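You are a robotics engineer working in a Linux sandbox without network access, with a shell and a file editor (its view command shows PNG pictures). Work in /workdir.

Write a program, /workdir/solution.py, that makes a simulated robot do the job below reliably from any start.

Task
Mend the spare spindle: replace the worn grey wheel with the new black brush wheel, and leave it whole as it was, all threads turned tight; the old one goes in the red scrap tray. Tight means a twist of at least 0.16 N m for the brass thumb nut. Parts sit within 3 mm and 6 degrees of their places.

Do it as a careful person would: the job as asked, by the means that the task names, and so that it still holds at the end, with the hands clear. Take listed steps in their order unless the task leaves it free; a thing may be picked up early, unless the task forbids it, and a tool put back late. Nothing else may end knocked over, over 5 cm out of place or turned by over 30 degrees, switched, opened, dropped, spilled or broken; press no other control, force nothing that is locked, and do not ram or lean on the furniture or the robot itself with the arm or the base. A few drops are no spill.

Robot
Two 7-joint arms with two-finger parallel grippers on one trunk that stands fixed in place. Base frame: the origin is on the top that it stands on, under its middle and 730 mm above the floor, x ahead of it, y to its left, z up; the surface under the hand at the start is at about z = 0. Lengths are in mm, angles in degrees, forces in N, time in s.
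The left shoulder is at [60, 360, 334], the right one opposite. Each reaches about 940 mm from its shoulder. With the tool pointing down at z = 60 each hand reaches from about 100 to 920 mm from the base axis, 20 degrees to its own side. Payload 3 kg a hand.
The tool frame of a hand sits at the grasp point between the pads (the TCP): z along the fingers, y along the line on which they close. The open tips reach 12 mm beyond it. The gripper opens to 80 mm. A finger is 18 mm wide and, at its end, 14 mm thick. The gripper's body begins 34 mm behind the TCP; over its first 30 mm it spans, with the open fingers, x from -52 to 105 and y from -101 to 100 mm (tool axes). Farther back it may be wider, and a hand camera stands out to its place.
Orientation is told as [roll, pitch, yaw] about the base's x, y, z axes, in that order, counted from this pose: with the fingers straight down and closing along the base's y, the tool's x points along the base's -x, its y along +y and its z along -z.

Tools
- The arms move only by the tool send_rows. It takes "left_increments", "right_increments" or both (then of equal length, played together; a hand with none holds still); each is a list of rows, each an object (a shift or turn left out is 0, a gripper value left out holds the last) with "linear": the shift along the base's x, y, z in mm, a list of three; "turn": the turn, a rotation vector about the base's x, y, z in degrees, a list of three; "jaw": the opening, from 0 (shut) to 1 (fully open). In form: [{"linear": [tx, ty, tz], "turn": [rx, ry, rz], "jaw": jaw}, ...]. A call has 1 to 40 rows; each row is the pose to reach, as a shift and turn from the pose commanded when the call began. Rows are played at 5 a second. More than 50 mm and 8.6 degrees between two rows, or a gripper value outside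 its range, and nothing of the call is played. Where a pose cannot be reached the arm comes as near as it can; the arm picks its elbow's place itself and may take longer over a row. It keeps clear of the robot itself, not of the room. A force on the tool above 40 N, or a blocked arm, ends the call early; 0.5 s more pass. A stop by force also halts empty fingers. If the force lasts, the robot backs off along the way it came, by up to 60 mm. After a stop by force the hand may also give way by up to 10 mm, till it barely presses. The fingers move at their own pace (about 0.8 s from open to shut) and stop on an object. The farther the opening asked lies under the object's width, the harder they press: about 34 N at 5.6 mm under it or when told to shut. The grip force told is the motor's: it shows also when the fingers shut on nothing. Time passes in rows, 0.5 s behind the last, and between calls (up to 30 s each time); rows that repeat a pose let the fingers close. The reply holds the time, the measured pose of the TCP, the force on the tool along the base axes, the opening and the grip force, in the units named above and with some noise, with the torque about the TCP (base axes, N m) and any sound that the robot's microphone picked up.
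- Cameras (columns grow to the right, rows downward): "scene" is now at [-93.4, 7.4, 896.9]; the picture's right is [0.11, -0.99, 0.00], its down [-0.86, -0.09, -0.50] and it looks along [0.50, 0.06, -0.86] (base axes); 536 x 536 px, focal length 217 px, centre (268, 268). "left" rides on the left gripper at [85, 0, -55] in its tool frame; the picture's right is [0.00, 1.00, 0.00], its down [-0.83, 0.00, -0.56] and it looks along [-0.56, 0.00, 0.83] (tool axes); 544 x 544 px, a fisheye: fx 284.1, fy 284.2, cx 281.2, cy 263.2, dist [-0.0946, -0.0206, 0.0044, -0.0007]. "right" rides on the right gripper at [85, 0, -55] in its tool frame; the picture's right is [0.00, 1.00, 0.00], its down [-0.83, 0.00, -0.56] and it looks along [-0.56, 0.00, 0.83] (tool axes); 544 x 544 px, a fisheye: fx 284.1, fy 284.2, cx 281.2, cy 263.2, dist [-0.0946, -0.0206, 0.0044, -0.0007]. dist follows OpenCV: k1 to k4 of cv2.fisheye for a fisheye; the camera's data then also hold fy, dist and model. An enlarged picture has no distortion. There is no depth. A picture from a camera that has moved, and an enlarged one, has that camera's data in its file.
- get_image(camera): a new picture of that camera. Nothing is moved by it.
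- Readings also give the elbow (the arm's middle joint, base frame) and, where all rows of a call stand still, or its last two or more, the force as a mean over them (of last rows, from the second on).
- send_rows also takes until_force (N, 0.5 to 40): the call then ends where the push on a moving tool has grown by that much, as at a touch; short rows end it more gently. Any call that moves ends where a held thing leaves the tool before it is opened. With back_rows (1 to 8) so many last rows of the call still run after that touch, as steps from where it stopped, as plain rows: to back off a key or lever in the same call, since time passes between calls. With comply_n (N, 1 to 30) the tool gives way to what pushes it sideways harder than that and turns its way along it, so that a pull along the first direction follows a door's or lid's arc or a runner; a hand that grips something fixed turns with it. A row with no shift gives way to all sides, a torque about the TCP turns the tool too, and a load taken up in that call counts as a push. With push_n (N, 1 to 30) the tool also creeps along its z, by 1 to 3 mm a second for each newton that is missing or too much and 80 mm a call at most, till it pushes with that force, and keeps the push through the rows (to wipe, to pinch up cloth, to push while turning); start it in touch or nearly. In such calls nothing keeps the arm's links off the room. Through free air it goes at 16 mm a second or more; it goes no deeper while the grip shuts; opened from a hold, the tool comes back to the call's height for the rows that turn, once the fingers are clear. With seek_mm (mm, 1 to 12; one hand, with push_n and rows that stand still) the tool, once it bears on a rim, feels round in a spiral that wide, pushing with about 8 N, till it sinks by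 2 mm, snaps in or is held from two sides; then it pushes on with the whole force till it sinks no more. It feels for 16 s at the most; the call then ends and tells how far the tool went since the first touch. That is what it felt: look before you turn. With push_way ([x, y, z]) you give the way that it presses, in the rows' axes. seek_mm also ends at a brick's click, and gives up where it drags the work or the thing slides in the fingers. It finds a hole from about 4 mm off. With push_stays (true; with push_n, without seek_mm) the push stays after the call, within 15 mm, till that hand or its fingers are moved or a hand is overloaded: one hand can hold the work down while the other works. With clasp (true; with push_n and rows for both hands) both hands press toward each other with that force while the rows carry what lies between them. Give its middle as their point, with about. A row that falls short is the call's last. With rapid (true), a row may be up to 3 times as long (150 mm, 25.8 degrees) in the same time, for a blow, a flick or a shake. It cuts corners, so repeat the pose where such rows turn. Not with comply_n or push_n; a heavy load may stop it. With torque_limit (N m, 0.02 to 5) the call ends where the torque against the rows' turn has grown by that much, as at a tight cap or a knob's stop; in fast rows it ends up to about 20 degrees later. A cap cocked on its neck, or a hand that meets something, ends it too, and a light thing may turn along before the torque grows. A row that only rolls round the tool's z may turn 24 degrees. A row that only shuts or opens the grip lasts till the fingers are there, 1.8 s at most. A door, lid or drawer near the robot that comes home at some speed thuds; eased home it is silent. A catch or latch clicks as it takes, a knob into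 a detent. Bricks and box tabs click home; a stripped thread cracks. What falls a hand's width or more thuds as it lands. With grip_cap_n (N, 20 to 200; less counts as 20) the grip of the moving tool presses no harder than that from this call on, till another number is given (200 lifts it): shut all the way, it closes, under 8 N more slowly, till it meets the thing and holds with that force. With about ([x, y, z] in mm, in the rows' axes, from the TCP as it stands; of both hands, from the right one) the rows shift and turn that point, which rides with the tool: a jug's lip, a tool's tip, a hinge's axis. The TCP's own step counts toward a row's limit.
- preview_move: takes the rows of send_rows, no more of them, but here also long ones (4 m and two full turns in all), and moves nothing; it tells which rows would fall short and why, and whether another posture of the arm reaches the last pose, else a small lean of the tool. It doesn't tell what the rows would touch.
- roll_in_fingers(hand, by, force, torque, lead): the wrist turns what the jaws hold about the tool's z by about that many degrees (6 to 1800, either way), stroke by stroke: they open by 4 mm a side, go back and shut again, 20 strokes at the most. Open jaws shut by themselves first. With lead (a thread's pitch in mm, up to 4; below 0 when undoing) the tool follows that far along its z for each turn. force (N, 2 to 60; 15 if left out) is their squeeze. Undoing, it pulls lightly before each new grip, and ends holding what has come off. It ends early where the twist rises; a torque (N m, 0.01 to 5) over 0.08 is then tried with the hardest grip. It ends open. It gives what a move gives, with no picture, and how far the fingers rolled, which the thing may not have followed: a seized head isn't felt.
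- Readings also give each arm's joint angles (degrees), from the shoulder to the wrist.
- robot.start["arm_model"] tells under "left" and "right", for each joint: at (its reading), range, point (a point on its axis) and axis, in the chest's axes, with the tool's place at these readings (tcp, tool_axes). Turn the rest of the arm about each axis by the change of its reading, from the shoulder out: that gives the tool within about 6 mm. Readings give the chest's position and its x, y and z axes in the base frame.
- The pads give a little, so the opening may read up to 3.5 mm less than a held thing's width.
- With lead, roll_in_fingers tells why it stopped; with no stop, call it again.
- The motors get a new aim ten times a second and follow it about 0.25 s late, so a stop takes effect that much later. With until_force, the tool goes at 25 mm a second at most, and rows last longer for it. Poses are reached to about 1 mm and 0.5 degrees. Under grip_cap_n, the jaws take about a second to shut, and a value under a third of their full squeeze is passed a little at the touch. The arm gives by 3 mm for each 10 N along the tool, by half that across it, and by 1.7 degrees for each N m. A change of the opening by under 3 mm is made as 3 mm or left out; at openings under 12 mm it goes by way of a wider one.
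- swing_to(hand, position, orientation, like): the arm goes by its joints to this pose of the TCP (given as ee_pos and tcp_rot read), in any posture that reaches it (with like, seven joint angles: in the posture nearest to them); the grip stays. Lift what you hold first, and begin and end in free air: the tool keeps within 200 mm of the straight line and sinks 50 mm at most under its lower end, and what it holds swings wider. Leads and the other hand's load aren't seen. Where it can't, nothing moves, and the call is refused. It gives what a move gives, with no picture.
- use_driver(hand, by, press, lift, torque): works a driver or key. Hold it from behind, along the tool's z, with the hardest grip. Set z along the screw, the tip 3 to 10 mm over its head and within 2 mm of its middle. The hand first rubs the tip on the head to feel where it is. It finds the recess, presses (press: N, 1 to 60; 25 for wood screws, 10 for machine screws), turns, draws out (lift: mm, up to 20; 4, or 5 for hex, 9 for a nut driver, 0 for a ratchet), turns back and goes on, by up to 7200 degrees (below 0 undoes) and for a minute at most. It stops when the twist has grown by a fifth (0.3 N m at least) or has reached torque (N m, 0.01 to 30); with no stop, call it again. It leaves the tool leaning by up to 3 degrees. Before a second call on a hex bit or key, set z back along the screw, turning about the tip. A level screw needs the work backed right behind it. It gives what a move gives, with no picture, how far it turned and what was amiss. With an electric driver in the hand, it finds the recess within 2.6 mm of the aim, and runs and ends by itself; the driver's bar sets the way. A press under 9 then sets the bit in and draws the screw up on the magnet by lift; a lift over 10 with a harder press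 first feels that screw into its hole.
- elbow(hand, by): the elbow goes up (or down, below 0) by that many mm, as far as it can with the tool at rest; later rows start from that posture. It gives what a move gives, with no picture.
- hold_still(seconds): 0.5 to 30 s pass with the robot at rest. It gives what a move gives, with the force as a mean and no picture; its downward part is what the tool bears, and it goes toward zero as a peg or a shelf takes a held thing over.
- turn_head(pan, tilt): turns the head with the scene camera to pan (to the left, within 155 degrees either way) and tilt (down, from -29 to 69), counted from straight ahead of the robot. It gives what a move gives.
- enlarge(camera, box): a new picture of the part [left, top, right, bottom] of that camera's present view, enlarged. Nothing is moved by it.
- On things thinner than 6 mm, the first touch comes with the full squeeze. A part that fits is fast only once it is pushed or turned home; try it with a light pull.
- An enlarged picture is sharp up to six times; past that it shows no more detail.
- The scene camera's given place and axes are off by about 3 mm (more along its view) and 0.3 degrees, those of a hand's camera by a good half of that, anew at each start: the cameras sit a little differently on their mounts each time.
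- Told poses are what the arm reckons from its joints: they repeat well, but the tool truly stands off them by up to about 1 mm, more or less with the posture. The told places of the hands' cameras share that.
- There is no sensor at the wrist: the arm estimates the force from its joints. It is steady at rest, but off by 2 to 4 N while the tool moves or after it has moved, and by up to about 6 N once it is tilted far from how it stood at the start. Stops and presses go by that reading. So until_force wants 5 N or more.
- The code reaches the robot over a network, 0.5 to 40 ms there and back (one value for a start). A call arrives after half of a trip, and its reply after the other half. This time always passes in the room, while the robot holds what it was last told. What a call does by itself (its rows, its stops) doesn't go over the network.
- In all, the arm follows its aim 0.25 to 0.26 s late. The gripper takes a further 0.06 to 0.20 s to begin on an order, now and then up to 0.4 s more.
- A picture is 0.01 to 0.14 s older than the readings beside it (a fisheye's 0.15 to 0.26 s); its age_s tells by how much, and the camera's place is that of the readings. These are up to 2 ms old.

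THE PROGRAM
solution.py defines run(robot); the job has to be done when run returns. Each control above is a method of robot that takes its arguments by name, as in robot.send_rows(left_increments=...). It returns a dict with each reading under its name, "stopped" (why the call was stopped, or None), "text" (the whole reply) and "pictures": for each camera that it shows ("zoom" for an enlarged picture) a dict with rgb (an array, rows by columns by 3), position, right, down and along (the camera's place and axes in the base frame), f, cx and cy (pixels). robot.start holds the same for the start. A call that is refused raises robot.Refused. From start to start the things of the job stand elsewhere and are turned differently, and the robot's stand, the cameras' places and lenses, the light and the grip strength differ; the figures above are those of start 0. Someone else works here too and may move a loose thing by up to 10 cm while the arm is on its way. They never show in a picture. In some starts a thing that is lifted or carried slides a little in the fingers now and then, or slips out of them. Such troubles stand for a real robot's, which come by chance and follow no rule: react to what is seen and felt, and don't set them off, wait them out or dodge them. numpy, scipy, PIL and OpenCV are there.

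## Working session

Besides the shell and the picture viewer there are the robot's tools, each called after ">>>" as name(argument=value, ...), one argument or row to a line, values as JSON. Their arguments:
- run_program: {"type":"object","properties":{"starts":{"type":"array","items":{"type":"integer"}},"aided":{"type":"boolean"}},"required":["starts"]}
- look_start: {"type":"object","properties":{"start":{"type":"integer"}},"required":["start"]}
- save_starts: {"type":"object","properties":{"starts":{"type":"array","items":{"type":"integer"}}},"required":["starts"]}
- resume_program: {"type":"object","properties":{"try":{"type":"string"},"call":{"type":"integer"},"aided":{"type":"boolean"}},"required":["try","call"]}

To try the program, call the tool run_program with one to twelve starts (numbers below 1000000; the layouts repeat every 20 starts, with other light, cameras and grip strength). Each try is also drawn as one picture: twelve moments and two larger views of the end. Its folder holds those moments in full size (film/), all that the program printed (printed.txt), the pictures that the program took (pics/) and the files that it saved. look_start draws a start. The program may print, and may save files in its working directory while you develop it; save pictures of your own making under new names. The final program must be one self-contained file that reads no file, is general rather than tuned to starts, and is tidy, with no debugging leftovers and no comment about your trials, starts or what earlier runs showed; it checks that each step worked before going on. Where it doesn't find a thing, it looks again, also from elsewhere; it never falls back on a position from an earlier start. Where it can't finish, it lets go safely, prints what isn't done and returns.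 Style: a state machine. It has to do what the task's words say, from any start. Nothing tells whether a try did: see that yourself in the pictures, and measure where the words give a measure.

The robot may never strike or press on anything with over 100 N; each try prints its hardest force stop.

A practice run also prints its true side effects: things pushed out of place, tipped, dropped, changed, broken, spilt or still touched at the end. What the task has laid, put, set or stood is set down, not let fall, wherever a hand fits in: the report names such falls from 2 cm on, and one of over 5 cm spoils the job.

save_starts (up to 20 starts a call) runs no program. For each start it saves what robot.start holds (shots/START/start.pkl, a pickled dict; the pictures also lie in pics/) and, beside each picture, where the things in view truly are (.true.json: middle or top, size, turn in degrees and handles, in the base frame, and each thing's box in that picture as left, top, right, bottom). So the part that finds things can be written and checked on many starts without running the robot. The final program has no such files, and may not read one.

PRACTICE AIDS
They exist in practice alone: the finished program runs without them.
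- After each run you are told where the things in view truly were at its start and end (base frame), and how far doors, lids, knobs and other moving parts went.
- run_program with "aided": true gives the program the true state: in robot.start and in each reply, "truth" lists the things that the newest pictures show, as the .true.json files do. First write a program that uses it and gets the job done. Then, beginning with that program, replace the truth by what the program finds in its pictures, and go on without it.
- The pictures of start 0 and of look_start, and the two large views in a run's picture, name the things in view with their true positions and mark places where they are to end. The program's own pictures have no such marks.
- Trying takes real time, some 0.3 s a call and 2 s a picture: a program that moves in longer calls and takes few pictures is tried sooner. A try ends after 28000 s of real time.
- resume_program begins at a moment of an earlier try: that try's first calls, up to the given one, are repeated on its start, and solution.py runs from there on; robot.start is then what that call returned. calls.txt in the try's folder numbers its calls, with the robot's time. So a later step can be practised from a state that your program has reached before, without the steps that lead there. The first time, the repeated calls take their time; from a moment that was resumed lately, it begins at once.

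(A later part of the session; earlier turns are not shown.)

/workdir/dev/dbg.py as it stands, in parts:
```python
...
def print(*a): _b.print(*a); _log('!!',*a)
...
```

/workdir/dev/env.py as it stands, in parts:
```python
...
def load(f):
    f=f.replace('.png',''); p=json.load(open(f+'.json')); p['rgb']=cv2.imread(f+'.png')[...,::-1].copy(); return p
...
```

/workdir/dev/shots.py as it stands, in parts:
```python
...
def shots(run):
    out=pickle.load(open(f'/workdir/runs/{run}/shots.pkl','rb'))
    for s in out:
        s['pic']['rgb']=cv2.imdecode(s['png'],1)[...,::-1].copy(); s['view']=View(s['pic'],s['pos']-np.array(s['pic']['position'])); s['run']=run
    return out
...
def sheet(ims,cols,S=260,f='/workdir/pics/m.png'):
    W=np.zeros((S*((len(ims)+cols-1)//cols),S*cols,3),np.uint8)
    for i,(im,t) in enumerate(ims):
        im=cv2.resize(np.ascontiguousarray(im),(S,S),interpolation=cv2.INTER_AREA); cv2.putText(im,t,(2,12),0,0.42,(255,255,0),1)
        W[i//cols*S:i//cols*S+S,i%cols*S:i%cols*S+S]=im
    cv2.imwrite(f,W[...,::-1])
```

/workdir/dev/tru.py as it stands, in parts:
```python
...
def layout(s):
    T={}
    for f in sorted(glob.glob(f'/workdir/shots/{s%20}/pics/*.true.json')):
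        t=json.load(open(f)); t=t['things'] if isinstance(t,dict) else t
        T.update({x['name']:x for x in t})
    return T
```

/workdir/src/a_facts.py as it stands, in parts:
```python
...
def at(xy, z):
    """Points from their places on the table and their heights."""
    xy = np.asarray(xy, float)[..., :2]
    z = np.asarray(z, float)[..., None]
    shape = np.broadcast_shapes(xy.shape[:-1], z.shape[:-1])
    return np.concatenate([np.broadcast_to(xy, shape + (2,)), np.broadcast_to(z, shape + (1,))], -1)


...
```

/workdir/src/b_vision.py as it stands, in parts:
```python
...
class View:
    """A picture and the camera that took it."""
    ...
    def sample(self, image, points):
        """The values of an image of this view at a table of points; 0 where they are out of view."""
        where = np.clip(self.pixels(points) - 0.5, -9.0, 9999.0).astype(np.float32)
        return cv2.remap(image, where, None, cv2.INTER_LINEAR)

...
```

```bash
cd /workdir; sed -n 1,360p src/e_job*
```

```text
# ---------------------------------------------------------------------------- the job

class Job:
    """The state machine. Each state is a method that does one step, checks it, and returns the next state."""

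    SURE, GAUGED = 0.45, 0.5        # least score of a thing that is spotted, least share of a gauged edge
    MOST_TROUBLES, MOST_STEPS = 7, 200
    STROKE, TWIST, AJAR = 270.0, 0.3, 0.65
    CAMERAS = ('scene', 'left', 'right')

    def __init__(self, robot):
        self.link, self.bench = Link(robot), Bench()
        self.planner = Planner(robot.start, self.bench)
        self.hands = {side: Hand(self.link, side, arm) for side, arm in self.planner.arms.items()}
        self.main = self.hand = self.hands['left']
        self.part = None                # the part that is being dealt with
        self.lie = None                 # of that part, if it has fallen: where to grip it, and its axis
        self.stance = {}                # at the spindle, by lean
        self.axis = {}                  # the shaft's, as the main hand sees it, by lean
        self.surveyed = self.laid_out = self.scrapped = self.tight = self.inspected = False
        self.troubles = Counter()
        self.setbacks = 0               # how often the present step has gone wrong

    def run(self):
        state = self.choose
        for _ in range(self.MOST_STEPS):
            step = state, self.part
            self.setbacks = self.troubles[step]
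            try:
                state = state()
            except Trouble as trouble:
                print(f'{state.__name__}: {trouble}')
                self.troubles[step] += 1
                hopeless = isinstance(trouble, DeadEnd) or self.troubles[step] > self.MOST_TROUBLES
                state = None if hopeless else self.recover
            if state is None:
                break
        self.finish()

    def choose(self):
        """Picks the next step from what is where."""
        bench, stack, hand = self.bench, self.bench.stack, self.hand
        if hand.held is GREY and self.surveyed and hand.firm:
            return self.scrap
        if hand.held:
            due = self.scrapped and stack + [hand.held] == MENDED[:len(stack) + 1]
            if not (due and hand is self.main and hand.lean == hand.held.lean and hand.firm):
                return self.park
            return self.start_nut if hand.held is NUT else self.put_on
        if not self.surveyed:
            return self.survey
        if not self.axis:
            return self.sight_shaft
        for part in [BLACK] + AS_FOUND:
            if part not in stack and (part not in bench.loose or part in bench.fallen):
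                self.part = part
                return self.examine if part in bench.loose else self.search
        if not self.laid_out:
            self.part = BLACK
            return self.lay_out
        if stack != MENDED[:len(stack)]:
            self.part = stack[-1]
            return self.undo_nut if self.part is NUT else self.take_off
        if stack != MENDED or not self.scrapped:
            self.part = MENDED[len(stack)] if self.scrapped else GREY
            return self.pick_up
        if not self.tight:
            return self.tighten
        return None if self.inspected else self.inspect

    # ---- getting about

    def swing(self, hand, goal):
        """Swings a hand to a posture by a clear route. Tells whether it got there."""
        hand.rise()
        if hand.aim[2] < SWING_Z - 5.0 and self.bench.mapped and not hand.can_follow(at(hand.aim, SWING_Z)):
            hand.travel(at((hand.aim[:2] + self.bench.middle) / 2, hand.aim[2]))
        hand.rise(SWING_Z)
        load = hand.held.radius if hand.held else 0.0
        route = self.planner.route(hand.side, hand.joints, goal, load) if self.bench.mapped else [goal]
        for posture in route or []:
            before, held = hand.joints, hand.held
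            try:
                if not hand.swing(posture):
                    hand.swing(before)
                    return False
            except Trouble:
                if hand.held is not held:
                    raise
                return False
        return bool(route)

    def rest_arms(self, but=None):
        """Takes the arms out of each other's way, and out of the head camera's view of the table."""
        for hand in self.hands.values():
            if hand is not but and not hand.resting and not self.swing(hand, Arm.REST):
                hand.travel(at(0.8 * hand.aim[:2] + 0.2 * hand.arm.shoulder + [30.0, 0.0], hand.aim[2] + 80.0))
                if not self.swing(hand, Arm.REST):
                    raise Trouble(f'the {hand.side} arm does not get to its rest')

    def stand(self, stances, xy, z):
        """Takes up the first stance from which the robot agrees to come down to z, and waits at CARRY_Z."""
        first = 3 * self.setbacks % max(1, len(stances))
        stances = stances[first:] + stances[:first]
        for stance in stances[:3] + stances[3:33:3]:
            hand = self.hands[stance.side]
            self.rest_arms(but=hand)
            self.hand = hand
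            if self.swing(hand, stance.joints):
                hand.adopt(stance)
                low = hand.place_for(xy, max(z, lowest_grip(stance.lean)))
                way = [at(stance.place, CARRY_Z), at(low, min(z + HOVER, CARRY_Z)), low]
                if hand.can_follow(*way):
                    hand.travel(way[0], jaw=None if hand.held else 1.0)
                    return stance
        raise Trouble('no stance reaches the place')

    def stand_at_spindle(self, lean):
        """Brings the main hand over the shaft, in the same stance each time for a lean."""
        low = seated_top(BLACK) + BLACK.grip if lean else NUT_TOP_Z + NUT.grip
        stances = [self.stance[lean]] if lean in self.stance else self.planner.stances(
            ['left'], self.bench.spindle, low, [lean], ('spindle',), turn=0.0 if lean else self.STROKE)
        self.stance[lean] = self.stand(stances, self.axis.get(lean, self.bench.spindle), low)

    def stand_to_see(self, point, part):
        """Brings a hand to where its camera has a free view of a point. Tells whether there is such a stance."""
        for share in (0.0, 0.25, 0.5):
            place = point[:2] + share * (self.bench.middle - point[:2])
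            stances = [stance for stance in self.planner.stances(self.hands, place, CARRY_Z, [LEAN / 2])
                       if self.planner.sight(stance.place, stance.azimuth, stance.lean, point, part).any()]
            if stances:
                self.stand(stances, place, CARRY_Z)
                return True
        return False

    def carry_to(self, options, z):
        """Goes to the first (place, azimuth) at which the robot agrees to lower the hand to z and to raise it."""
        hand = self.hand
        for place, azimuth in itertools.islice(options, 12 if hand.square else 0):
            goal = grip_place(place, azimuth, hand.lean)
            if hand.can_follow((at(goal, CARRY_Z), azimuth), at(goal, z), at(goal, SWING_Z)):
                hand.travel((at(goal, CARRY_Z), azimuth))
                return place
        return None

    def way_to_spindle(self, stance, part):
        """For carrying a part over the shaft, with the hand facing as it has to: the best azimuth and its ease."""
        facing = self.stance[part.lean].azimuth + self.STROKE * (part is NUT)
        azimuths = stance.azimuth + wrapped(facing - stance.azimuth) + np.array([0.0, -360.0, 360.0])
        ease = self.planner.carries(stance, part, np.tile(self.axis[part.lean], (3, 1)), azimuths,
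                                    seated_top(part) + part.grip, ('spindle',))
        return azimuths[ease.argmax()], ease.max()

    def fitting_stances(self, part, top):
        """Stances in which the main hand takes a loose part as it is to be fitted, the best first."""
        stances = self.planner.stances(['left'], top, top[2] + part.grip, [part.lean], (part,),
                                       self.stance[part.lean].joints)
        return [stance for stance in stances if stance.ease > Planner.FAIR_EASE]

    def grasp(self, point, axis=None):
        """Comes down on a loose part from just over it, takes it and lifts it a little."""
        hand, part = self.hand, self.part
        z = max(point[2], lowest_grip(hand.lean))
        self.bench.mark(part, fallen=True)
        hand.travel(hand.place_for(point, z + (25.0 if axis is None else HOVER)))
        if hand.lower_to(z) > z + (3.0 if axis is None else 7.0):
            raise Trouble(f'the fingers met something beside the {part.name}')
        hand.shut_on(part, axis)
        hand.held, top = part, self.bench.loose.pop(part)
        if not hand.slide(hand.aim[2] + 25.0):
            hand.set_jaw(1.0)
            self.bench.loose[part] = top
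            raise Trouble(f'the {part.name} is caught')
        self.bench.mark(part, fallen=not hand.firm)

    def set_down(self, floor):
        """Lowers the held part till it stands, lets go and rises. Tells whether it got down to the floor."""
        hand, part = self.hand, self.hand.held
        z = floor + (max(part.height + part.grip, lowest_grip(hand.lean)) if hand.firm else lowest_grip(hand.lean))
        slack = 13.0 if hand.firm else part.radius + 10.0
        hand.travel(at(hand.aim, z + max(HOVER, slack + 15.0)))
        down = hand.lower_to(z - 0.5) < z + slack
        if down:
            hand.set_jaw(1.0)
        hand.rise()
        return down

    # ---- looking

    def gauge(self, part, guess, reach, rises=(0.0,), bore=True):
        """Looks closely at a part's top: the view and the top's middle, or None for that."""
        view = self.hand.look(guess, part.hub + reach + 6.0)
        share, top = gauge_top(view, part, guess, reach, rises, bore)
        return view, top if share > self.GAUGED else None

    def gauge_nut(self):
        """The height of the top of the nut on its thread."""
        _, top = self.gauge(NUT, at(self.axis[NUT.lean], NUT_TOP_Z), 5.0, np.arange(-2.0, 13.0, 2.0))
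        if top is None or length(top[:2] - self.axis[NUT.lean]) > 4.0:
            raise Trouble('the nut is not seen on the shaft')
        return top[2]

    def overview(self, camera):
        """The whole table as a camera sees it while the arms rest."""
        self.rest_arms()
        self.link.call('turn_head', pan=0.0, tilt=66.0)
        self.link.call('hold_still', seconds=0.5)
        return View(self.link.picture(camera))

    def tiles(self, camera, whole):
        """Enlarged pieces of an overview, each with its centre and reach."""
        for y in (-130.0, 260.0, -480.0):
            centre = np.array([330.0, y, 0.0])
            yield View(self.link.picture(camera, whole.box_round(centre, 300.0))), centre, 400.0

    def search_views(self):
        """Views of the table, each with its centre and reach: under the hand, from above, then piece by piece."""
        bench = self.bench
        if not self.hand.resting:
            here = at(self.hand.aim, 0.0)
            yield self.hand.look(here, 180.0), here, 150.0
        for camera in self.CAMERAS:
            yield from self.tiles(camera, self.overview(camera))
        for index, x in enumerate((240.0, 480.0)):
            for y in np.linspace(bench.left_edge - 130.0, bench.right_edge + 130.0, 5)[::(-1) ** index]:
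                centre = np.array([x, y, 0.0])
                if self.stand_to_see(centre, self.part):
                    yield self.hand.look(centre, 230.0), centre, 220.0

    def vacant(self, part, view, but=()):
        """A test of the points at which this view would show nothing known, so that the part may be there."""
        bench = self.bench
        others = [top for other, top in bench.loose.items() if other is not part]
        others += [place for other, place in bench.false_leads if other is part]

        def test(points):
            return np.all([bench.off_room(at(points, 0.0)) > -10.0,
                           self.planner.sight_gap(view.position, points, (part, *but)) > 3.0]
                          + [length(points[..., :2] - place[:2]) > 25.0 for place in others], 0)

        return test

    def spot_flat(self, part, view, centre, reach, floors=(0.0,), but=('tray',)):
        """Notes where a part lies, if the view shows it flat within reach of the centre, at one of these levels."""
        vacant = self.vacant(part, view, but)
        score, top = max((spot_part(view, part, at(centre, floor + part.height), reach, vacant) for floor in floors),
                         key=lambda entry: entry[0] - 0.002 * entry[1][2])
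        if score > self.SURE:
            self.bench.loose[part] = top
        return score > self.SURE

    def spot_anyhow(self, part, view, centre, reach):
        """Notes where a part seems to lie, if the view shows a patch like it within reach of the centre."""
        vacant = self.vacant(part, view)
        score, middle = spot_patch(view, part, at(centre, part.radius / 2), reach,
                                   lambda points: vacant(points) & (self.bench.beyond_tray(points) > 4.0))
        if score > self.SURE:
            self.bench.loose[part] = middle
        return score > self.SURE

    def see_loose(self, part, reach=130.0):
        """Looks for a part round the place where it was last known. Tells how far from there it is."""
        known = self.bench.loose.pop(part)
        view, floor = self.hand.look(known, reach + 30.0), known[2] - part.height
        if not self.spot_flat(part, view, known, reach, {0.0, floor}):
            raise Trouble(f'the {part.name} is not where it was')
        return length(self.bench.loose[part] - known)

    def see_tray(self):
        """Looks for the tray round the place where it was last known. Tells how far from there it is."""
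        known = at(self.bench.tray, TRAY_HEIGHT - 5.0)
        score, tray, yaw = spot_tray(self.hand.look(known), known, 130.0)
        if score < 0.35:
            self.surveyed = False
            raise Trouble('the scrap tray is not where it was')
        self.bench.tray, self.bench.tray_yaw = tray[:2], yaw
        return length(tray - known)

    def seen_on_spindle(self, part):
        """Looks whether a part has fallen back on the spindle, and notes where it is."""
        bench = self.bench
        self.stand_at_spindle(part.lean)
        axis, seat = self.axis[part.lean], bench.top_of_stack()
        view = self.hand.look(at(axis, seat), 90.0)
        if not self.spot_flat(part, view, axis, 55.0, {seat, seat - HUB_HEIGHT, SHAFT_TIP_Z - 2.0}, ('spindle',)):
            return False
        top = bench.loose[part]
        if length(top[:2] - axis) < 5.0 and (top[2] < seat + part.height + 3.0 or part is NUT):
            del bench.loose[part]
            bench.stack.append(part)
        return True

    def look_round(self, part):
        """Looks closely at a loose part from three sides: how well it fits what is seen, its top, and its axis."""
        bench, point = self.bench, self.bench.loose[part]
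        floor = point[2] - part.height if point[2] > 60.0 else 0.0
        if not self.stand_to_see(point, part):
            raise Trouble(f'no hand gets a view of the {part.name}')
        if not floor:
            shot = self.hand.look(point, part.radius + 130.0), point, 110.0
            self.spot_anyhow(part, *shot) or self.spot_flat(part, *shot)
        point = at(bench.loose[part], floor + part.radius / 2)
        views = [self.hand.look(point, part.radius + 40.0)]
        for _ in range(2):
            eyes = [view.position for view in views]
            self.carry_to(self.planner.lookouts(self.hand.stance, part, point, eyes), CARRY_Z)
            views.append(self.hand.look(point, part.radius + 40.0))
        return fit_pose(views, part, point, (floor, floor + PLATE_HEIGHT))

    # ---- states that find things

    def survey(self):
        """Finds the table, the leaflet, the tray and the spindle. After a setback, it looks with another camera."""
        bench, whole = self.bench, self.overview('scene')
        (bench.far_edge, bench.left_edge, bench.right_edge), (bench.leaflet, bench.leaflet_yaw) = spot_table(whole)
        camera = self.CAMERAS[self.setbacks % 3]
        if camera != 'scene':
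            whole = self.overview(camera)
        score, tray, yaw = spot_tray(whole, np.array([350.0, 0.0, TRAY_HEIGHT / 2]), 600.0)
        if score < self.SURE:
            raise Trouble('the scrap tray is not seen')
        bench.tray, bench.tray_yaw = tray[:2], yaw
        if not self.axis:
            tiles = list(self.tiles(camera, whole))
            score, top = max((spot_spindle(*tile, lambda points: bench.off_room(at(points, 0.0)) > 30.0)
                              for tile in tiles), key=lambda entry: entry[0])
            if score < self.SURE:
                raise Trouble('the spindle is not seen')
            bench.spindle, self.stance = top[:2], {}
            any(self.spot_flat(BLACK, *tile) for tile in tiles)
        self.surveyed = True
        return self.choose

    def sight_shaft(self):
        """Looks at the nut from several sides, for the shaft's axis and for the camera's place on the hand."""
        hand, bench = self.main, self.bench
        hand.camera_shift, self.surveyed = np.zeros(3), False
        self.stand_at_spindle(NUT.lean)
        view, top = self.gauge(NUT, at(bench.spindle, NUT_TOP_Z), 28.0, (-4.0, 0.0, 4.0))
        if top is None:
            raise Trouble('the nut is not seen')
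        bench.spindle = along_ray(view, top, NUT_TOP_Z)[:2]
        sightings = []
        for height, turn in ((60.0, 0.0), (60.0, 180.0), (18.0, 0.0), (18.0, -180.0)):
            if turn:
                hand.roll(turn)
            else:
                hand.travel(at(bench.spindle, NUT_TOP_Z + height))
            view, top = self.gauge(NUT, at(bench.spindle, NUT_TOP_Z), 16.0, (-6.0, -3.0, 0.0, 3.0, 6.0))
            if top is None:
                raise Trouble('the nut is not seen')
            sightings.append((view, hand.tool, top))
        bench.spindle, hand.camera_shift = sight_axis(sightings)
        self.stand_at_spindle(LEAN)
        hand.travel(hand.place_for(bench.spindle, NUT_TOP_Z + 20.0))
        view, top = self.gauge(NUT, at(bench.spindle, NUT_TOP_Z), 6.0)
        if top is None or length(top - at(bench.spindle, NUT_TOP_Z)) > 4.0:
            raise Trouble('the views of the nut disagree')
```

```bash
cd /workdir; sed -n 361,700p src/e_job*; cat dev/dbg.py dev/x_slip.py dev/sumlog.sh
```

```text
        self.axis = {NUT.lean: bench.spindle, LEAN: along_ray(view, top, NUT_TOP_Z)[:2]}
        self.surveyed = True
        return self.choose

    def lay_out(self):
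        """Sees to it that the main hand can take the new wheel, and keeps the room for that free."""
        top = self.bench.loose[BLACK]
        stances = self.fitting_stances(BLACK, top)
        if not stances:
            return self.pick_up
        azimuth = stances[0].azimuth
        self.bench.kept = [top - 75.0 * heading(azimuth) + side * heading(azimuth + 90.0) for side in (-55.0, 55.0)]
        self.laid_out = True
        return self.choose

    # ---- states that take the spindle apart

    def undo_nut(self):
        """Turns the nut up its thread, stroke by stroke, till a light pull lifts it."""
        hand, axis, rise = self.main, self.axis[NUT.lean], PITCH * self.STROKE / 360.0
        top = self.reach_for_nut()
        while top < SHAFT_TIP_Z + NUT.height + 3.0:
            self.turn_nut(self.STROKE, rise)
            top += rise
            if top > SHAFT_TIP_Z + NUT.height - 4.0:
                if hand.feel_to(top + NUT.grip + 5.0, 6.0, 1.0):
                    return self.lift_off
                hand.play(hand.path([at(axis, top + NUT.grip)], hand.CARRY_STEP))
            hand.set_jaw(self.AJAR)
            hand.roll(-self.STROKE)
        raise Trouble('the nut has not come free')

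    def reach_for_nut(self):
        """Sets the open fingers round the nut on its thread. Gives the height of its top."""
        hand = self.main
        self.stand_at_spindle(NUT.lean)
        top = self.gauge_nut()
        hand.travel(at(self.axis[NUT.lean], top + 16.0), jaw=self.AJAR)
        if not hand.feel_to(top + NUT.grip, 10.0, hand.SLIDE_STEP):
            raise Trouble('the fingers met something beside the nut')
        return top

    def turn_nut(self, angle, rise):
        self.main.shut_on(NUT)
        if self.main.roll(angle, rise):
            raise Trouble('the stroke was stopped')

    def take_off(self):
        """Grips the uppermost part by its hub."""
        hand, part = self.main, self.part
        self.stand_at_spindle(LEAN)
        z = seated_top(part) + part.grip
        hand.travel(hand.place_for(self.axis[LEAN], SHAFT_TIP_Z + 22.0))
        if not hand.feel_to(z, 12.0, hand.SLIDE_STEP) and hand.position[2] > z + 2.0 + 2.0 * self.setbacks:
            raise Trouble('the hand met something beside the shaft')
        hand.shut_on(part)
        return self.lift_off

    def lift_off(self):
        """Draws the gripped part up the shaft and off it."""
        hand, part = self.main, self.bench.stack.pop()
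        hand.held = part
        if not hand.slide(SHAFT_TIP_Z + part.height + part.grip + 6.0):
            hand.slide(seated_top(part) + part.grip + 3.0)
            hand.set_jaw(1.0)
            self.bench.stack.append(part)
            raise Trouble(f'the {part.name} sticks on the shaft')
        return self.choose

    # ---- states that move loose parts

    def park(self):
        """Stands the held part on a free place of the table, from which the main hand can take it again."""
        hand, part, bench = self.hand, self.hand.held, self.bench
        lean = hand.lean if hand.firm else righting(part, hand.cant)[0]
        z, place = max(part.height + part.grip, lowest_grip(lean)), None

        def handy(xy):
            if part is GREY or (hand is self.main and lean == part.lean):
                return True
            return len(self.fitting_stances(part, at(xy, part.height))) > 2

        if lean == hand.lean:
            options = self.planner.parkings(hand.stance, part)
            options = options[:3] + options[3::max(5, len(options) // 40)]
            place = self.carry_to((option for option in options if handy(option[0])), z)
        if place is None:
            for place in self.planner.free_places(part)[0][::2]:
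                stances = self.planner.stances([hand.side], place, z, [lean], (part,), hand.joints)
                if len(stances) > 2 and handy(place):
                    break
            else:
                raise Trouble(f'no free place for the {part.name} is in reach')
            hand.way_out = self.stand(stances, place, z).place
            hand.travel(hand.place_for(place, z + 2.0 * HOVER))
        if not self.set_down(0.0):
            bench.taken.append(place)
            raise Trouble('something lies on the place')
        bench.loose[part] = at(place, part.height)
        if hand.firm:
            self.see_loose(part)
        bench.mark(part, fallen=not hand.firm)
        return self.choose

    def scrap(self):
        """Lays the worn wheel in the tray."""
        hand, bench = self.hand, self.bench
        z = TRAY_FLOOR + GREY.height + GREY.grip
        azimuths = hand.azimuth + np.arange(-180.0, 181.0, 15.0)
        ease = self.planner.carries(hand.stance, GREY, np.tile(bench.tray, (len(azimuths), 1)), azimuths, z, ('tray',))
        order = np.argsort(np.abs(azimuths - hand.azimuth) / 400.0 - ease)
        if self.carry_to([(bench.tray, azimuths[i]) for i in order if ease[i] > Planner.LEAST_EASE], z) is None:
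            stances = self.planner.stances([hand.side], bench.tray, z, [hand.lean], ('tray', GREY), hand.joints)
            if not stances:
                return self.park
            self.stand(stances, bench.tray, z)
        hand.travel(hand.place_for(bench.tray, z + HOVER))
        if self.see_tray() > 25.0:
            hand.rise()
            return self.scrap
        hand.travel(hand.place_for(bench.tray, z + HOVER))
        if not self.set_down(TRAY_FLOOR):
            hand.firm = self.setbacks % 2 == 0
            raise Trouble('the worn wheel met something over the tray')
        bench.loose[GREY] = at(bench.tray, TRAY_FLOOR + GREY.height)
        bench.mark(GREY, fallen=False)
        self.see_loose(GREY)
        self.see_tray()
        self.scrapped = bench.in_tray(bench.loose[GREY], GREY)
        return self.choose

    def pick_up(self):
        """Takes a loose part: with the main hand as it is to be fitted, or else in any way, to stand it elsewhere."""
        part, bench = self.part, self.bench
        top = bench.loose[part]
        z, stances = top[2] + part.grip, self.fitting_stances(part, top)
        if not stances or self.setbacks % 3 == 2:
            stances = self.planner.stances(self.hands, top, z, (0.0, LEAN / 2, LEAN), (part,))
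        elif part is not GREY:
            stances[:15] = sorted(stances[:15], key=lambda stance: self.way_to_spindle(stance, part)[1] < 0.3)
        stance, hand = self.stand(stances, top[:2], z), self.hand
        if self.see_loose(part) > 25.0:
            return self.pick_up
        hand.way_out, top = stance.place, bench.loose[part]
        hand.travel(hand.place_for(top, top[2] + part.grip + HOVER))
        view, seen = self.gauge(part, top, 12.0, (-8.0, -4.0, 0.0, 4.0, 8.0))
        if seen is None:
            bench.mark(part, fallen=True)
            raise Trouble(f'the {part.name} is not under the hand')
        top = seen if abs(seen[2] - top[2]) > (2.5 if hand is self.main else 5.0) else along_ray(view, seen, top[2])
        self.grasp(top + part.grip * UP)
        hand.rise()
        return self.choose

    # ---- states that put the spindle together

    def over_shaft(self):
        """Sets the held part's bore just over the shaft's tip. Gives the way from the TCP to its top."""
        hand, part = self.main, self.main.held
        azimuth, ease = self.way_to_spindle(hand.stance, part)
        goals = [(self.axis[part.lean], azimuth)] if ease > Planner.LEAST_EASE else []
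        if self.carry_to(goals, seated_top(part) + part.grip) is None:
            self.stand_at_spindle(part.lean)
            if part is NUT:
                hand.roll(self.STROKE, turn=hand.ROW_TURN)
        usual = -hand.place_for(np.zeros(2), part.grip)
        _, top = self.gauge(part, hand.position + usual, 9.0, np.arange(-8.0, 5.0, 2.0))
        if top is None or length(top - hand.position - usual) > 4.5:
            hand.firm = False
            raise Trouble(f'the {part.name} has shifted in the fingers')
        offset = top - hand.position
        hand.travel(at(self.axis[part.lean], SHAFT_TIP_Z + part.height + 4.0) - offset)
        return offset

    def put_on(self):
        """Slides the held part down the shaft to its seat."""
        hand, part = self.main, self.main.held
        seat = seated_top(part) - self.over_shaft()[2]
        over = hand.aim
        for nudge in [np.zeros(3), *(1.5 * heading(np.arange(0.0, 360.0, 90.0)))]:
            if nudge.any():
                hand.travel(at(hand.aim, over[2]), over + nudge)
            if hand.feel_to(over[2] - 12.0, 7.0, hand.TOUCH_STEP):
                break
        else:
            hand.firm = False
            raise Trouble(f'the {part.name} does not go over the shaft')
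        if hand.slide(seat + 4.0):
            hand.feel_to(seat - 1.0, 6.0, hand.TOUCH_STEP)
        if hand.position[2] > seat + 11.0:
            hand.firm = False
            raise Trouble(f'the {part.name} sticks on the shaft')
        hand.set_jaw(1.0)
        self.bench.stack.append(part)
        hand.travel(at(hand.aim, max(hand.aim[2] + 15.0, SHAFT_TIP_Z)))
        _, top = self.gauge(part, at(self.axis[LEAN], seated_top(part)), 4.0, (0.0, 3.0, 6.0, 9.0), bore=False)
        if top is not None and top[2] > seated_top(part) + 5.0:
            self.bench.stack.pop()
            self.bench.loose[part] = top
            raise Trouble(f'the {part.name} is not down on its seat')
        hand.rise()
        return self.choose

    def start_nut(self):
        """Sets the nut on the shaft and turns it till a light pull no longer lifts it."""
        hand = self.main
        self.over_shaft()
        hand.feel_to(hand.aim[2] - 8.0, 5.0, 1.0)
        hand.roll(-self.STROKE, pivot=self.axis[NUT.lean], turn=12.0, push_n=5.0)
        if hand.feel_to(hand.aim[2] + 5.0, 6.0, 1.0):
            hand.firm = self.setbacks % 2 == 0
            raise Trouble('the thread has not caught')
        hand.set_jaw(self.AJAR)
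        self.bench.stack.append(NUT)
        return self.choose

    def tighten(self):
        """Runs the nut down, and twists it till the wrist has felt the twist twice over."""
        hand, fall = self.main, PITCH * self.STROKE / 360.0
        top = self.reach_for_nut()
        while top > NUT_TOP_Z + 1.0:
            share = min(1.0, (top - NUT_TOP_Z - 0.7) / fall)
            hand.roll(share * self.STROKE)
            self.turn_nut(-share * self.STROKE, -share * fall)
            top -= share * fall
            hand.set_jaw(self.AJAR)
        felt = 0
        for _ in range(8):
            reply = self.link.call('roll_in_fingers', hand=hand.side, by=180.0, force=40.0, torque=self.TWIST,
                                   lead=PITCH)
            hand.take_stock()
            felt = felt + 1 if 'twist' in (reply['stopped'] or '') else 0
            if felt == 2:
                self.tight = True
                hand.set_jaw(1.0)
                return self.choose
        raise Trouble('the nut has not come tight')

    def inspect(self):
        """Checks that the nut is as low as it was, and that the worn wheel still lies in the tray."""
        bench = self.bench
        self.stand_at_spindle(NUT.lean)
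        excess = self.gauge_nut() - NUT_TOP_Z
        if excess > 1.5:
            self.tight = False
            raise Trouble(f'the nut stands {excess:.1f} mm too high')
        self.stand_to_see(bench.loose[GREY], GREY)
        self.see_tray()
        self.scrapped, self.inspected = False, True
        self.see_loose(GREY)
        self.scrapped = bench.in_tray(bench.loose[GREY], GREY)
        return self.choose

    # ---- states for parts that have slipped out of the fingers

    def search(self):
        """Looks for a part that is not where it was known to be, till a view shows something like it."""
        part, at_spindle = self.part, length(self.hand.aim[:2] - self.bench.spindle) < 80.0
        self.bench.mark(part, fallen=True)
        self.link.call('hold_still', seconds=2.0)
        if at_spindle and self.seen_on_spindle(part):
            return self.choose
        for shot in self.search_views():
            if self.spot_flat(part, *shot, (0.0, PLATE_HEIGHT)) or self.spot_anyhow(part, *shot):
                return self.choose
        if self.seen_on_spindle(part):
            return self.choose
        self.bench.false_leads.clear()
        raise (DeadEnd if self.setbacks else Trouble)(f'the {part.name} is not seen')

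    def examine(self):
        """Makes out how a part lies. Unless something is under it, a part that is not steep lies flat."""
        part, bench = self.part, self.bench
        try:
            score, top, axis = self.look_round(part)
            if score < 0.55:
                raise Trouble(f'that is not the {part.name}')
        except Trouble:
            bench.false_leads.append((part, bench.loose.pop(part)))
            raise
        if part.reversible and axis[2] < 0.0:
            top, axis = top - part.height * axis, -axis
        bare = bench.off_things(top, (part,)) > part.radius and top[2] < 60.0
        level = abs(axis[2]) > np.cos(np.radians(35.0 if bare else 7.0))
        if level and bare and axis[2] > 0.0:
            top = at(top, part.height + TRAY_FLOOR * (bench.beyond_tray(top) < 0.0))
        bench.loose[part] = top
        self.lie = top - axis * (-3.0 if part.disc_colour else part.hub_height / 2), axis
        if part is GREY:
            self.scrapped = level and bench.in_tray(top, part)
        if level and (axis[2] > 0.0 or (part is GREY and self.scrapped)):
            bench.mark(part, fallen=False)
            return self.choose
        if part.disc_colour and axis[2] < -0.35:
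            raise (DeadEnd if self.setbacks else Trouble)(f'the {part.name} lies upside down')
        return self.fetch

    def fetch(self):
        """Takes a part that leans, stands on edge or lies upside down, so as to set it down the better."""
        part, (point, axis) = self.part, self.lie
        stance = self.stand(self.planner.rightings(part, point, axis), point[:2], point[2])
        hand = self.hand
        hand.way_out = stance.place
        hand.travel(hand.place_for(point, min(point[2] + HOVER + part.radius, CARRY_Z)))
        self.grasp(point, axis)
        hand.rise()
        return self.choose

    # ---- states for when things go wrong, and for the end

    def recover(self):
        """Gets the hand clear after a step that went wrong."""
        hand = self.hand
        if not hand.held:
            hand.set_jaw(1.0)
        if hand.aim[2] < CARRY_Z - 15.0:
            at_shaft = length(hand.aim[:2] - self.bench.spindle) < 20.0
            hand.slide(CARRY_Z - 10.0 if at_shaft else hand.aim[2] + 15.0)
        hand.rise()
        return self.choose

    def finish(self):
        """Puts down what is held, takes the hands clear, and tells what is not done."""
        for step in (self.recover, self.park, lambda: self.set_down(0.0), self.rest_arms):
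            try:
                if self.hand.held or step in (self.recover, self.rest_arms):
                    step()
            except Trouble as trouble:
                print(f'finish: {trouble}')
        undone = [f'the {part.name} is not on the spindle' for part in MENDED if part not in self.bench.stack]
        if not self.scrapped:
            undone.append('the worn wheel is not in the tray')
        if not self.tight:
            undone.append('the nut is not tight')
        print('Not done: ' + '; '.join(undone) if undone else 'The spindle is mended.')


def run(robot):
    Job(robot).run()


# ======== development harness ========
import time as _time, pickle as _pickle, traceback as _tb, builtins as _b
_LOG=open('log.txt','w'); _T={}; _N=[0]; _J=[None]; _DATA=[]
np.set_printoptions(precision=1,suppress=True,linewidth=200)
def _log(*a): _b.print(*a,file=_LOG,flush=True)
def print(*a): _b.print(*a); _log('!!',*a)
def _true(name):
    t=_T.get(name)
    return None if t is None else (np.array([*t['centre'][:2],t['foot_top_z'][1]]),t['tilt'])
_call=Link.call
def _dcall(self,name,**k):
    _N[0]+=1
    try: r=_call(self,name,**k)
    except Trouble as e: _log('  #%d'%_N[0],name,'REFUSED',e); _N[0]-=0; raise
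    t=r.get('truth')
    if t and r.get('pictures'):
        _T.update({x['name']:x for x in (t['things'] if isinstance(t,dict) else t)})
    if name in('send_rows','swing_to','roll_in_fingers'):
        side=k.get('hand') or ('left' if 'left_increments' in k else 'right')
        ex=[l for l in r['text'].split('\n') if not l.startswith(('left_','right_','chest','head','clock','left joints','right joints','taken'))]
        opt={a:b for a,b in k.items() if a in('until_force','push_n','torque_limit','seek_mm')}
        _log('  #%d %.0fs %s %s'%(_N[0],r['clock'],name[:4],side[0]),opt or '','p',r[side+'_ee_pos'],'F',r[side+'_ft_force'],'w',r[side+'_width'],'ff',r[side+'_finger_force'],('q',[round(x) for x in r[side+'_joint angles']],'dq',round(np.abs(np.array(k['like'])-r[side+'_joint angles']).max())) if name=='swing_to' else '',' | '.join(e[:130] for e in ex if not e.startswith('stops so far') or r['stopped']))
    elif name=='preview_move' and any('short' in x for x in r): _log('  #%d preview'%_N[0],r['text'][:200])
    return r
Link.call=_dcall
def _wrap_seen(name):
    f=globals()[name]
    def g(view,part,centre,*a,**k):
        t=_time.process_time(); out=f(view,part,centre,*a,**k); tr=_true(part.name)
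        _log('    %s #%d %s %.2f'%(name,_N[0],part.name,out[0]),out[1],'err',tr and out[1]-tr[0],'tilt',tr and tr[1],'%.1fs'%(_time.process_time()-t))
        _DATA.append(dict(png=cv2.imencode('.png',view.picture['rgb'][...,::-1])[1] if _J[0].now in('search',) or out[0]<0.6 else None,f=name,call=_N[0],part=part.name,pic={a:b for a,b in view.picture.items() if a!='rgb'},pos=view.position,centre=centre,args=[x for x in a if not callable(x)],out=out,truth=dict(_T),state=_J[0].now,held=bool(_J[0].hand.held),tool=_J[0].hand.tool,tcp=_J[0].hand.position))
        return out
    globals()[name]=g
_wrap_seen('gauge_top'); _wrap_seen('spot_part'); _wrap_seen('spot_patch')
_fp=fit_pose
def _png(v): return dict(png=cv2.imencode('.png',v.picture['rgb'][...,::-1])[1],pic={a:b for a,b in v.picture.items() if a!='rgb'},pos=v.position)
def fit_pose(views,part,guess,floors):
    out=_fp(views,part,guess,floors); t=_T.get(part.name)
    _log('!! fit_pose #%d %s %.2f'%(_N[0],part.name,out[0]),out[1]-out[2]*part.height/2,'tilt %.0f bearing %.0f'%(np.degrees(np.arccos(out[2][2])),bearing(out[2])),'true',t and (t['centre'],t['tilt']))
    _DATA.append(dict(f='fit_pose',views=[_png(v) for v in views],part=part.name,guess=guess,out=out,truth=dict(_T),call=_N[0])); return out
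_st=spot_tray
def spot_tray(view,centre,reach):
    out=_st(view,centre,reach); t=_T.get('spindle scrap')
    _log('    spot_tray #%d %.2f'%(_N[0],out[0]),out[1],out[2],'err',t and out[1][:2]-t['top'][:2]); return out
def _wrap_state(name):
    f=getattr(Job,name)
    def g(self):
        self.now=name; _log('== %s %s t=%.0f call %d'%(name,self.part and self.part.name,self.link.readings['clock'],_N[0])); return f(self)
    g.__name__=name; setattr(Job,name,g)
for _n in 'survey sight_shaft lay_out undo_nut take_off lift_off park scrap pick_up put_on start_nut tighten inspect search examine fetch recover finish'.split(): _wrap_state(_n)
_rec=Job.recover
def _recover(self):
    out=_rec(self)
    if _T and self.part is not None and not self.hand.held and self.now!='finish':
        r=self.link.robot.get_image(camera=self.hand.side); _N[0]+=1
        for x in (r['truth']['things'] if isinstance(r['truth'],dict) else r['truth']):
            if x['name']==self.part.name: _log('!! TRUTH',x['name'],x['centre'],'tilt',x['tilt'],x['foot_top_z'],'hand',self.hand.position)
    return out
_recover.__name__='recover'; Job.recover=_recover
def run(robot):
    j=_J[0]=Job(robot); j.now=''
    try: j.run()
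    except Exception: _b.print(_tb.format_exc()[-900:]); _log(_tb.format_exc())
    _pickle.dump(_DATA,open('data.pkl','wb'))

# ======== forced slips, one at a time, each followed by the program's own recovery ========
class Slip(Job):
    def survey(self):
        out=Job.survey(self)
        self.dice=np.random.default_rng(int(abs(self.link.readings['left_ee_pos'][0]*10+self.bench.spindle[0]*1000)))
        self.done=set(); return out
    def choose(self):
        b=self.bench
        out=Job.choose(self)
        if out==self.take_off and self.part is STOP_AT: return None
        return out
    def park(self):
        hand,part,b=self.hand,self.hand.held,self.bench
        if part in self.done or part not in VICTIMS: return Job.park(self)
        self.done.add(part)
        o=self.planner.parkings(hand.stance,part); place,az=o[int(self.dice.integers(min(len(o),60)))]
        if part in (FLANGE,SPACER) and self.dice.random()<EDGE:
            st=[]
            for place in self.planner.free_places(part)[0][int(self.dice.integers(20))::3]:
                st=self.planner.stances(['left'],place,20.,[-30.],(part,),hand.joints)
                if st: break
            self.stand(st[int(self.dice.integers(min(len(st),8))):],place,20.); hand.travel(at(hand.aim,90.)); hand.travel((at(hand.aim,80.),hand.azimuth,-36.)); hand.lower_to(18.); hand.set_jaw(1.0); hand.travel(at(hand.aim,110.)); hand.rise()
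            raise Trouble('forced edge '+part.name)
        way=(place-b.spindle)/length(place-b.spindle)
        r=self.dice.uniform(25,140) if not part.disc_colour else self.dice.uniform(88,140)
        hand.rise(); hand.held=None
        poses=hand.path([at(hand.aim[:2]+way*(r+25),hand.aim[2])],25.0)
        rows=[{'linear':(p[:3]-hand.aim).tolist()} for p in poses]; rows[max(0,len(rows)-3)]['jaw']=1.0
        self.link.call('send_rows',left_increments=rows); hand.aim=poses[-1][:3]
        raise Trouble('forced slip '+part.name+' r %.0f'%r)
    def finish(self):
        self.overview('scene')
        _b.print('END',{p.name.split()[-1]:(_T[p.name]['tilt'],int(length(self.bench.loose[p][:2]-_T[p.name]['centre'][:2])) if p in self.bench.loose else None) for p in VICTIMS if p.name in _T})
VICTIMS=[NUT,FLANGE,MOP,SPACER]; STOP_AT=BROWN; EDGE=0.6
def run(robot):
    j=_J[0]=Slip(robot); j.now=''
    try: j.run()
    except Exception: _b.print(_tb.format_exc()[-900:]); _log(_tb.format_exc())
    _pickle.dump(_DATA,open('data.pkl','wb'))
#!/bin/bash
# usage: sumlog.sh 015
cd /workdir
for d in $(ls -d runs/$1_start* | sort -V); do
  echo "--- $d  $(grep '^==' $d/log.txt | tail -1 | cut -d' ' -f2- | sed 's/.* t=/t=/')  refused:$(grep -c REFUSED $d/log.txt) dq>15:$(grep -o "'dq', [0-9]*" $d/log.txt | awk '$2>15' | wc -l) heldswing:$(grep ' swin ' $d/log.txt | grep -c 'ff [1-9][0-9]') 40N:$(grep -c 'passed its limit' $d/log.txt) leant:$(grep -c 'leant' $d/log.txt)"
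  grep '^!!\|Error' $d/log.txt | cut -c1-170 | head -${2:-12}
done
```

```bash
cd /workdir; cat dev/env.py dev/shots.py dev/tsurvey.py dev/tru.py; ls shots | wc -l; ls shots/44 shots/44/pics
```

```text
import sys,glob,json,time,pickle; sys.path.insert(0,'/workdir/dev')
from tru import *
exec(''.join(open('/workdir/src/'+f).read() for f in('a_facts.py','b_vision.py','c_plan.py')))
np.set_printoptions(precision=2,suppress=True,linewidth=200)
def load(f):
    f=f.replace('.png',''); p=json.load(open(f+'.json')); p['rgb']=cv2.imread(f+'.png')[...,::-1].copy(); return p
def pics(run): return sorted(glob.glob(f'/workdir/runs/{run}/pics/*.png'))[3:]
exec(open('/workdir/dev/env.py').read())
def shots(run):
    out=pickle.load(open(f'/workdir/runs/{run}/shots.pkl','rb'))
    for s in out:
        s['pic']['rgb']=cv2.imdecode(s['png'],1)[...,::-1].copy(); s['view']=View(s['pic'],s['pos']-np.array(s['pic']['position'])); s['run']=run
    return out
RUNS=[d.split('/')[-2] for d in sorted(glob.glob('/workdir/runs/016_*/shots.pkl'))]
def sheet(ims,cols,S=260,f='/workdir/pics/m.png'):
    W=np.zeros((S*((len(ims)+cols-1)//cols),S*cols,3),np.uint8)
    for i,(im,t) in enumerate(ims):
        im=cv2.resize(np.ascontiguousarray(im),(S,S),interpolation=cv2.INTER_AREA); cv2.putText(im,t,(2,12),0,0.42,(255,255,0),1)
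        W[i//cols*S:i//cols*S+S,i%cols*S:i%cols*S+S]=im
    cv2.imwrite(f,W[...,::-1])
exec(open('/workdir/dev/env.py').read())
for s in(0,1,3,5,6,7,9,10,12,14,17,19):
    fs=pics(f'010_start{s}'); T=layout(s); V=[View(load(f)) for f in fs]; t=time.time()
    sp=np.array(T['brass thumb nut']['centre']); b=np.array(T['black brush wheel']['centre']); tr=np.array(T['spindle scrap']['top']); L=T['leaflet']
    foot=np.array(L['centre'][:2])-96.5*heading(L['yaw']+90.)[:2]
    e,(lf,yaw)=spot_table(V[0]); print(s,'edges',(np.array(e)-[sp[0]+455,sp[1]+625,sp[1]-620]).round(),'leaf',None if lf is None else (lf-foot).round(),yaw-L['yaw']-90,end=' ')
    sc,p,y=spot_tray(V[0],np.array([350.,100,15]),550); print('tray %.2f'%sc,(p-tr)[:2].round(),y,end=' ')
    for v,c in((V[1],280),(V[2],-340)):
        sc,p=spot_spindle(v,np.array([370.,c]),400); print('sp %.2f'%sc,(p-sp)[:2].round(),end=' ')
        sc,p=spot_part(v,BLACK,np.array([370.,c,30]),400); print('blk %.2f'%sc,(p-b)[:2].round(),end=' ')
    print('%.1fs'%(time.time()-t))
    M=np.array([[0,1,0],[-.83,0,-.56],[-.56,0,.83]]); M/=length(M)[:,None]
    S=[(V[i],V[i].axes.T@M,gauge_top(V[i],NUT,at(sp,172.6)+[2,-3,0],8)[1]) for i in(4,6,8,10)]
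    A,d=sight_axis(S); print('    axis',A-sp[:2],'shift',d,'res',*[p+R@d-at(A,172.6) for v,R,p in S])
import pickle,json,glob,numpy as np
def layout(s):
    T={}
    for f in sorted(glob.glob(f'/workdir/shots/{s%20}/pics/*.true.json')):
        t=json.load(open(f)); t=t['things'] if isinstance(t,dict) else t
        T.update({x['name']:x for x in t})
    return T
120
shots/44:
pics
start.pkl

shots/44/pics:
000_left.json
000_left.png
000_left.true.json
000_right.json
000_right.png
000_right.true.json
000_scene.json
000_scene.png
000_scene.true.json
```

```bash
cd /workdir; cat > dev/texp.py <<'E'
exec(open('/workdir/dev/shots.py').read())
rows=[]
for d in sorted(glob.glob('/workdir/shots/*/pics')):
    s=int(d.split('/')[-2]); T=layout(s); sp=np.array(T['brass thumb nut']['centre'][:2])
    r=[s]
    for c in('scene','left','right'):
        v=View(load(f'{d}/000_{c}'))
        g=np.stack(np.meshgrid(np.arange(250,560,10.),np.arange(-500,400,10.)),-1)
        px=v.sample(v.rgb,at(g,0.)).reshape(-1,3); px=px[px.sum(1)>0]
        r+=list(np.median(px,0))
    rows.append(r)
rows=np.array(rows)
for k in (2,5,8):
    o=np.argsort(rows[:,k]); print(rows[o[:6]].astype(int)); print(rows[o[-10:]].astype(int)); print(np.quantile(rows[:,k],[.1,.25,.5,.75,.9]))
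o=np.argsort(rows[:,2]); 
sheet([(load(f'/workdir/shots/{int(rows[i,0])}/pics/000_scene')['rgb'],str(int(rows[i,0]))) for i in [*o[:4],*o[-8:]]],4,300)
E
python3 dev/texp.py
```

```text
[[182  63  58  46 141 127 104  75  79  63]
 [164  74  80  67 132 145 120 112 126 107]
 [121  88  86  71 101  94  80  99 100  85]
 [198  84  86  79  96  96  88 113 110 103]
 [132  91  88  71 121 112  92  96  99  78]
 [197  90  90  77 121 119 100 127 126 105]]
[[ 18 120 134 112 133 140 115 114 123 100]
 [156 132 134 109 120 126  99 131 139 112]
 [  5 123 134 111 112 121  99 112 130 110]
 [ 13 134 135 107 109 112  89 153 162 129]
 [140 129 136 113 144 155 127 130 136 112]
 [122 139 137 109 144 138 104 123 133 108]
 [  2 146 150 132 132 142 126 145 155 142]
 [157 148 154 125 132 138 113 162 152 118]
 [188 147 164 145 109 116 101 115 119 102]
 [ 44 236 253 226 114 127 110 163 186 162]]
[ 95.38 103.53 111.88 120.75 131.17]
[[129 116 119  91  99  72  61 131 138 109]
 [125 125 117  94  99  92  73 129 130 109]
 [191  94  96  80  90  94  78 117 128 109]
 [121  88  86  71 101  94  80  99 100  85]
 [198  84  86  79  96  96  88 113 110 103]
 [104 101 105  87  95  97  79 116 123 102]]
[[ 15 116 118  96 147 146 120 169 171 141]
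 [135 102 113  93 132 147 124 119 124  99]
 [115 118 114  94 149 148 120 133 138 111]
 [130 122 122  94 155 148 115 103 107  84]
 [170 107 110  92 135 150 130 126 128 104]
 [  3  92 103  87 143 151 123 116 128 109]
 [186 106 103  80 155 152 119 142 143 116]
 [ 10 105 110  93 148 154 128 127 130 107]
 [196 133 131 101 152 154 117 137 138 108]
 [140 129 136 113 144 155 127 130 136 112]]
[104.37 115.02 125.6  137.13 144.34]
[[182  63  58  46 141 127 104  75  79  63]
 [132  91  88  71 121 112  92  96  99  78]
 [121  88  86  71 101  94  80  99 100  85]
 [163  87  95  85 104 103  88 100 104  88]
 [130 122 122  94 155 148 115 103 107  84]
 [198  84  86  79  96  96  88 113 110 103]]
[[123 105 116 110 119 129 119 143 154 141]
 [  2 146 150 132 132 142 126 145 155 142]
 [181 104 117  96 119 117  97 140 155 130]
 [171 104 113  96 130 141 119 145 159 132]
 [168 107 108  84 108 119  98 146 162 135]
 [111 112 119 105 123 128 108 146 162 141]
 [ 13 134 135 107 109 112  89 153 162 129]
 [ 15 116 118  96 147 146 120 169 171 141]
 [ 17 105  97  83 132 123 108 192 180 154]
 [ 44 236 253 226 114 127 110 163 186 162]]
[114.52 123.61 132.39 143.08 152.56]
```

View /workdir/pics/m.png

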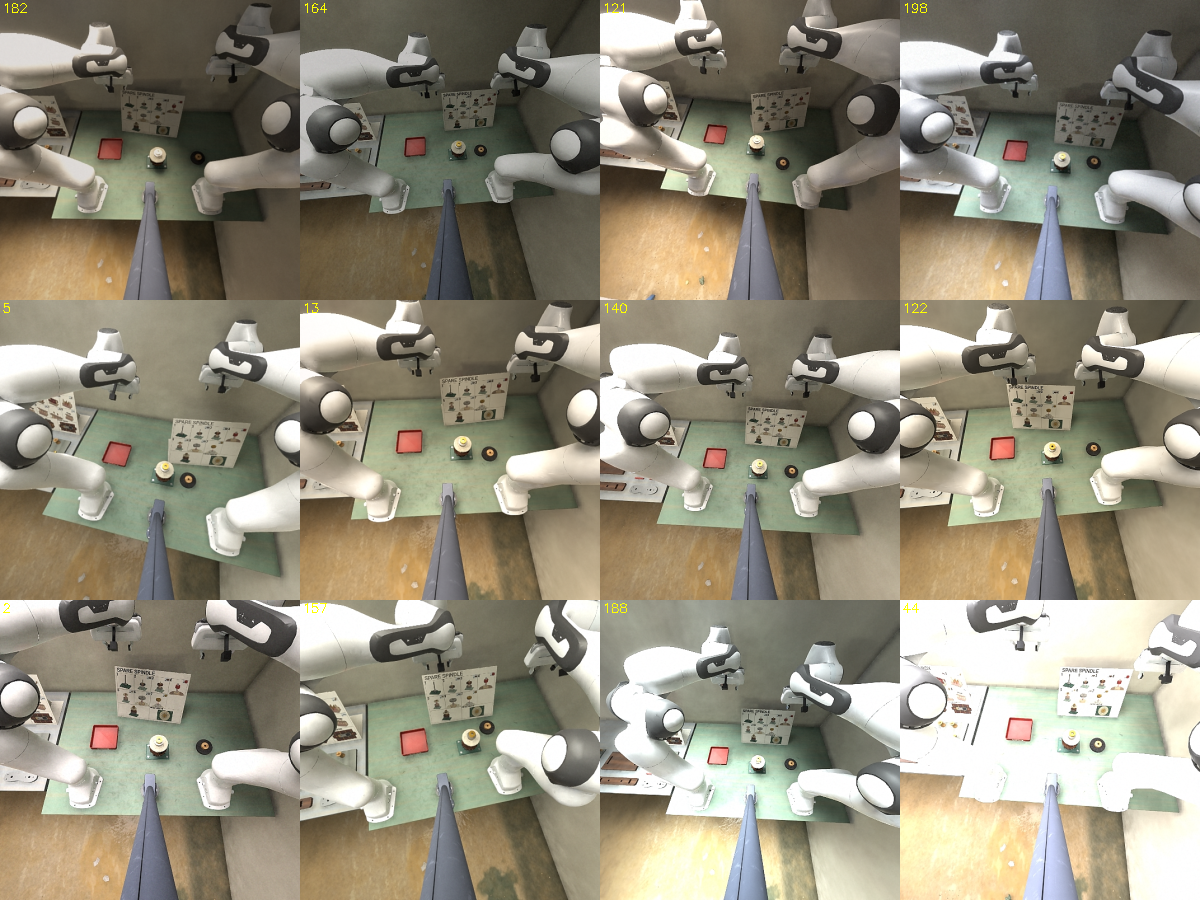

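```bash
cd /workdir; ls runs | tail -30; for d in runs/020_start*; do echo $d; ls $d/pics | head -24 | grep png | tr '\n' ' '; echo; done; ls runs/016_start*/ | head -20
```

```text
015_start11
015_start12
015_start14
015_start17
015_start19
015_start3
015_start6
015_start7
016_start21
016_start22
016_start24
016_start25
016_start26
016_start28
016_start29
016_start31
016_start33
016_start35
016_start36
016_start38
017_start3
018_start3
019_start41
019_start42
020_start41
020_start43
020_start44
020_start45
020_start46
020_start48
runs/020_start41
000_left.png 000_right.png 000_scene.png 006_scene.png 007_zoom.png 008_zoom.png 009_zoom.png 015_zoom.png 018_zoom.png 022_zoom.png 025_zoom.png 029_zoom.png 
runs/020_start43
000_left.png 000_right.png 000_scene.png 006_scene.png 007_zoom.png 008_zoom.png 009_zoom.png 015_zoom.png 018_zoom.png 022_zoom.png 025_zoom.png 029_zoom.png 
runs/020_start44
000_left.png 000_right.png 000_scene.png 006_scene.png 
runs/020_start45
000_left.png 000_right.png 000_scene.png 006_scene.png 007_zoom.png 008_zoom.png 009_zoom.png 015_zoom.png 018_zoom.png 022_zoom.png 025_zoom.png 029_zoom.png 
runs/020_start46
000_left.png 000_right.png 000_scene.png 006_scene.png 007_zoom.png 008_zoom.png 009_zoom.png 015_zoom.png 018_zoom.png 022_zoom.png 025_zoom.png 029_zoom.png 
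runs/020_start48
000_left.png 000_right.png 000_scene.png 006_scene.png 007_zoom.png 008_zoom.png 009_zoom.png 015_zoom.png 018_zoom.png 022_zoom.png 025_zoom.png 029_zoom.png 
runs/016_start21/:
calls.txt
film
film.png
log.txt
pics
printed.txt
shots.pkl
solution.py

runs/016_start22/:
calls.txt
film
film.png
log.txt
pics
printed.txt
shots.pkl
solution.py
```

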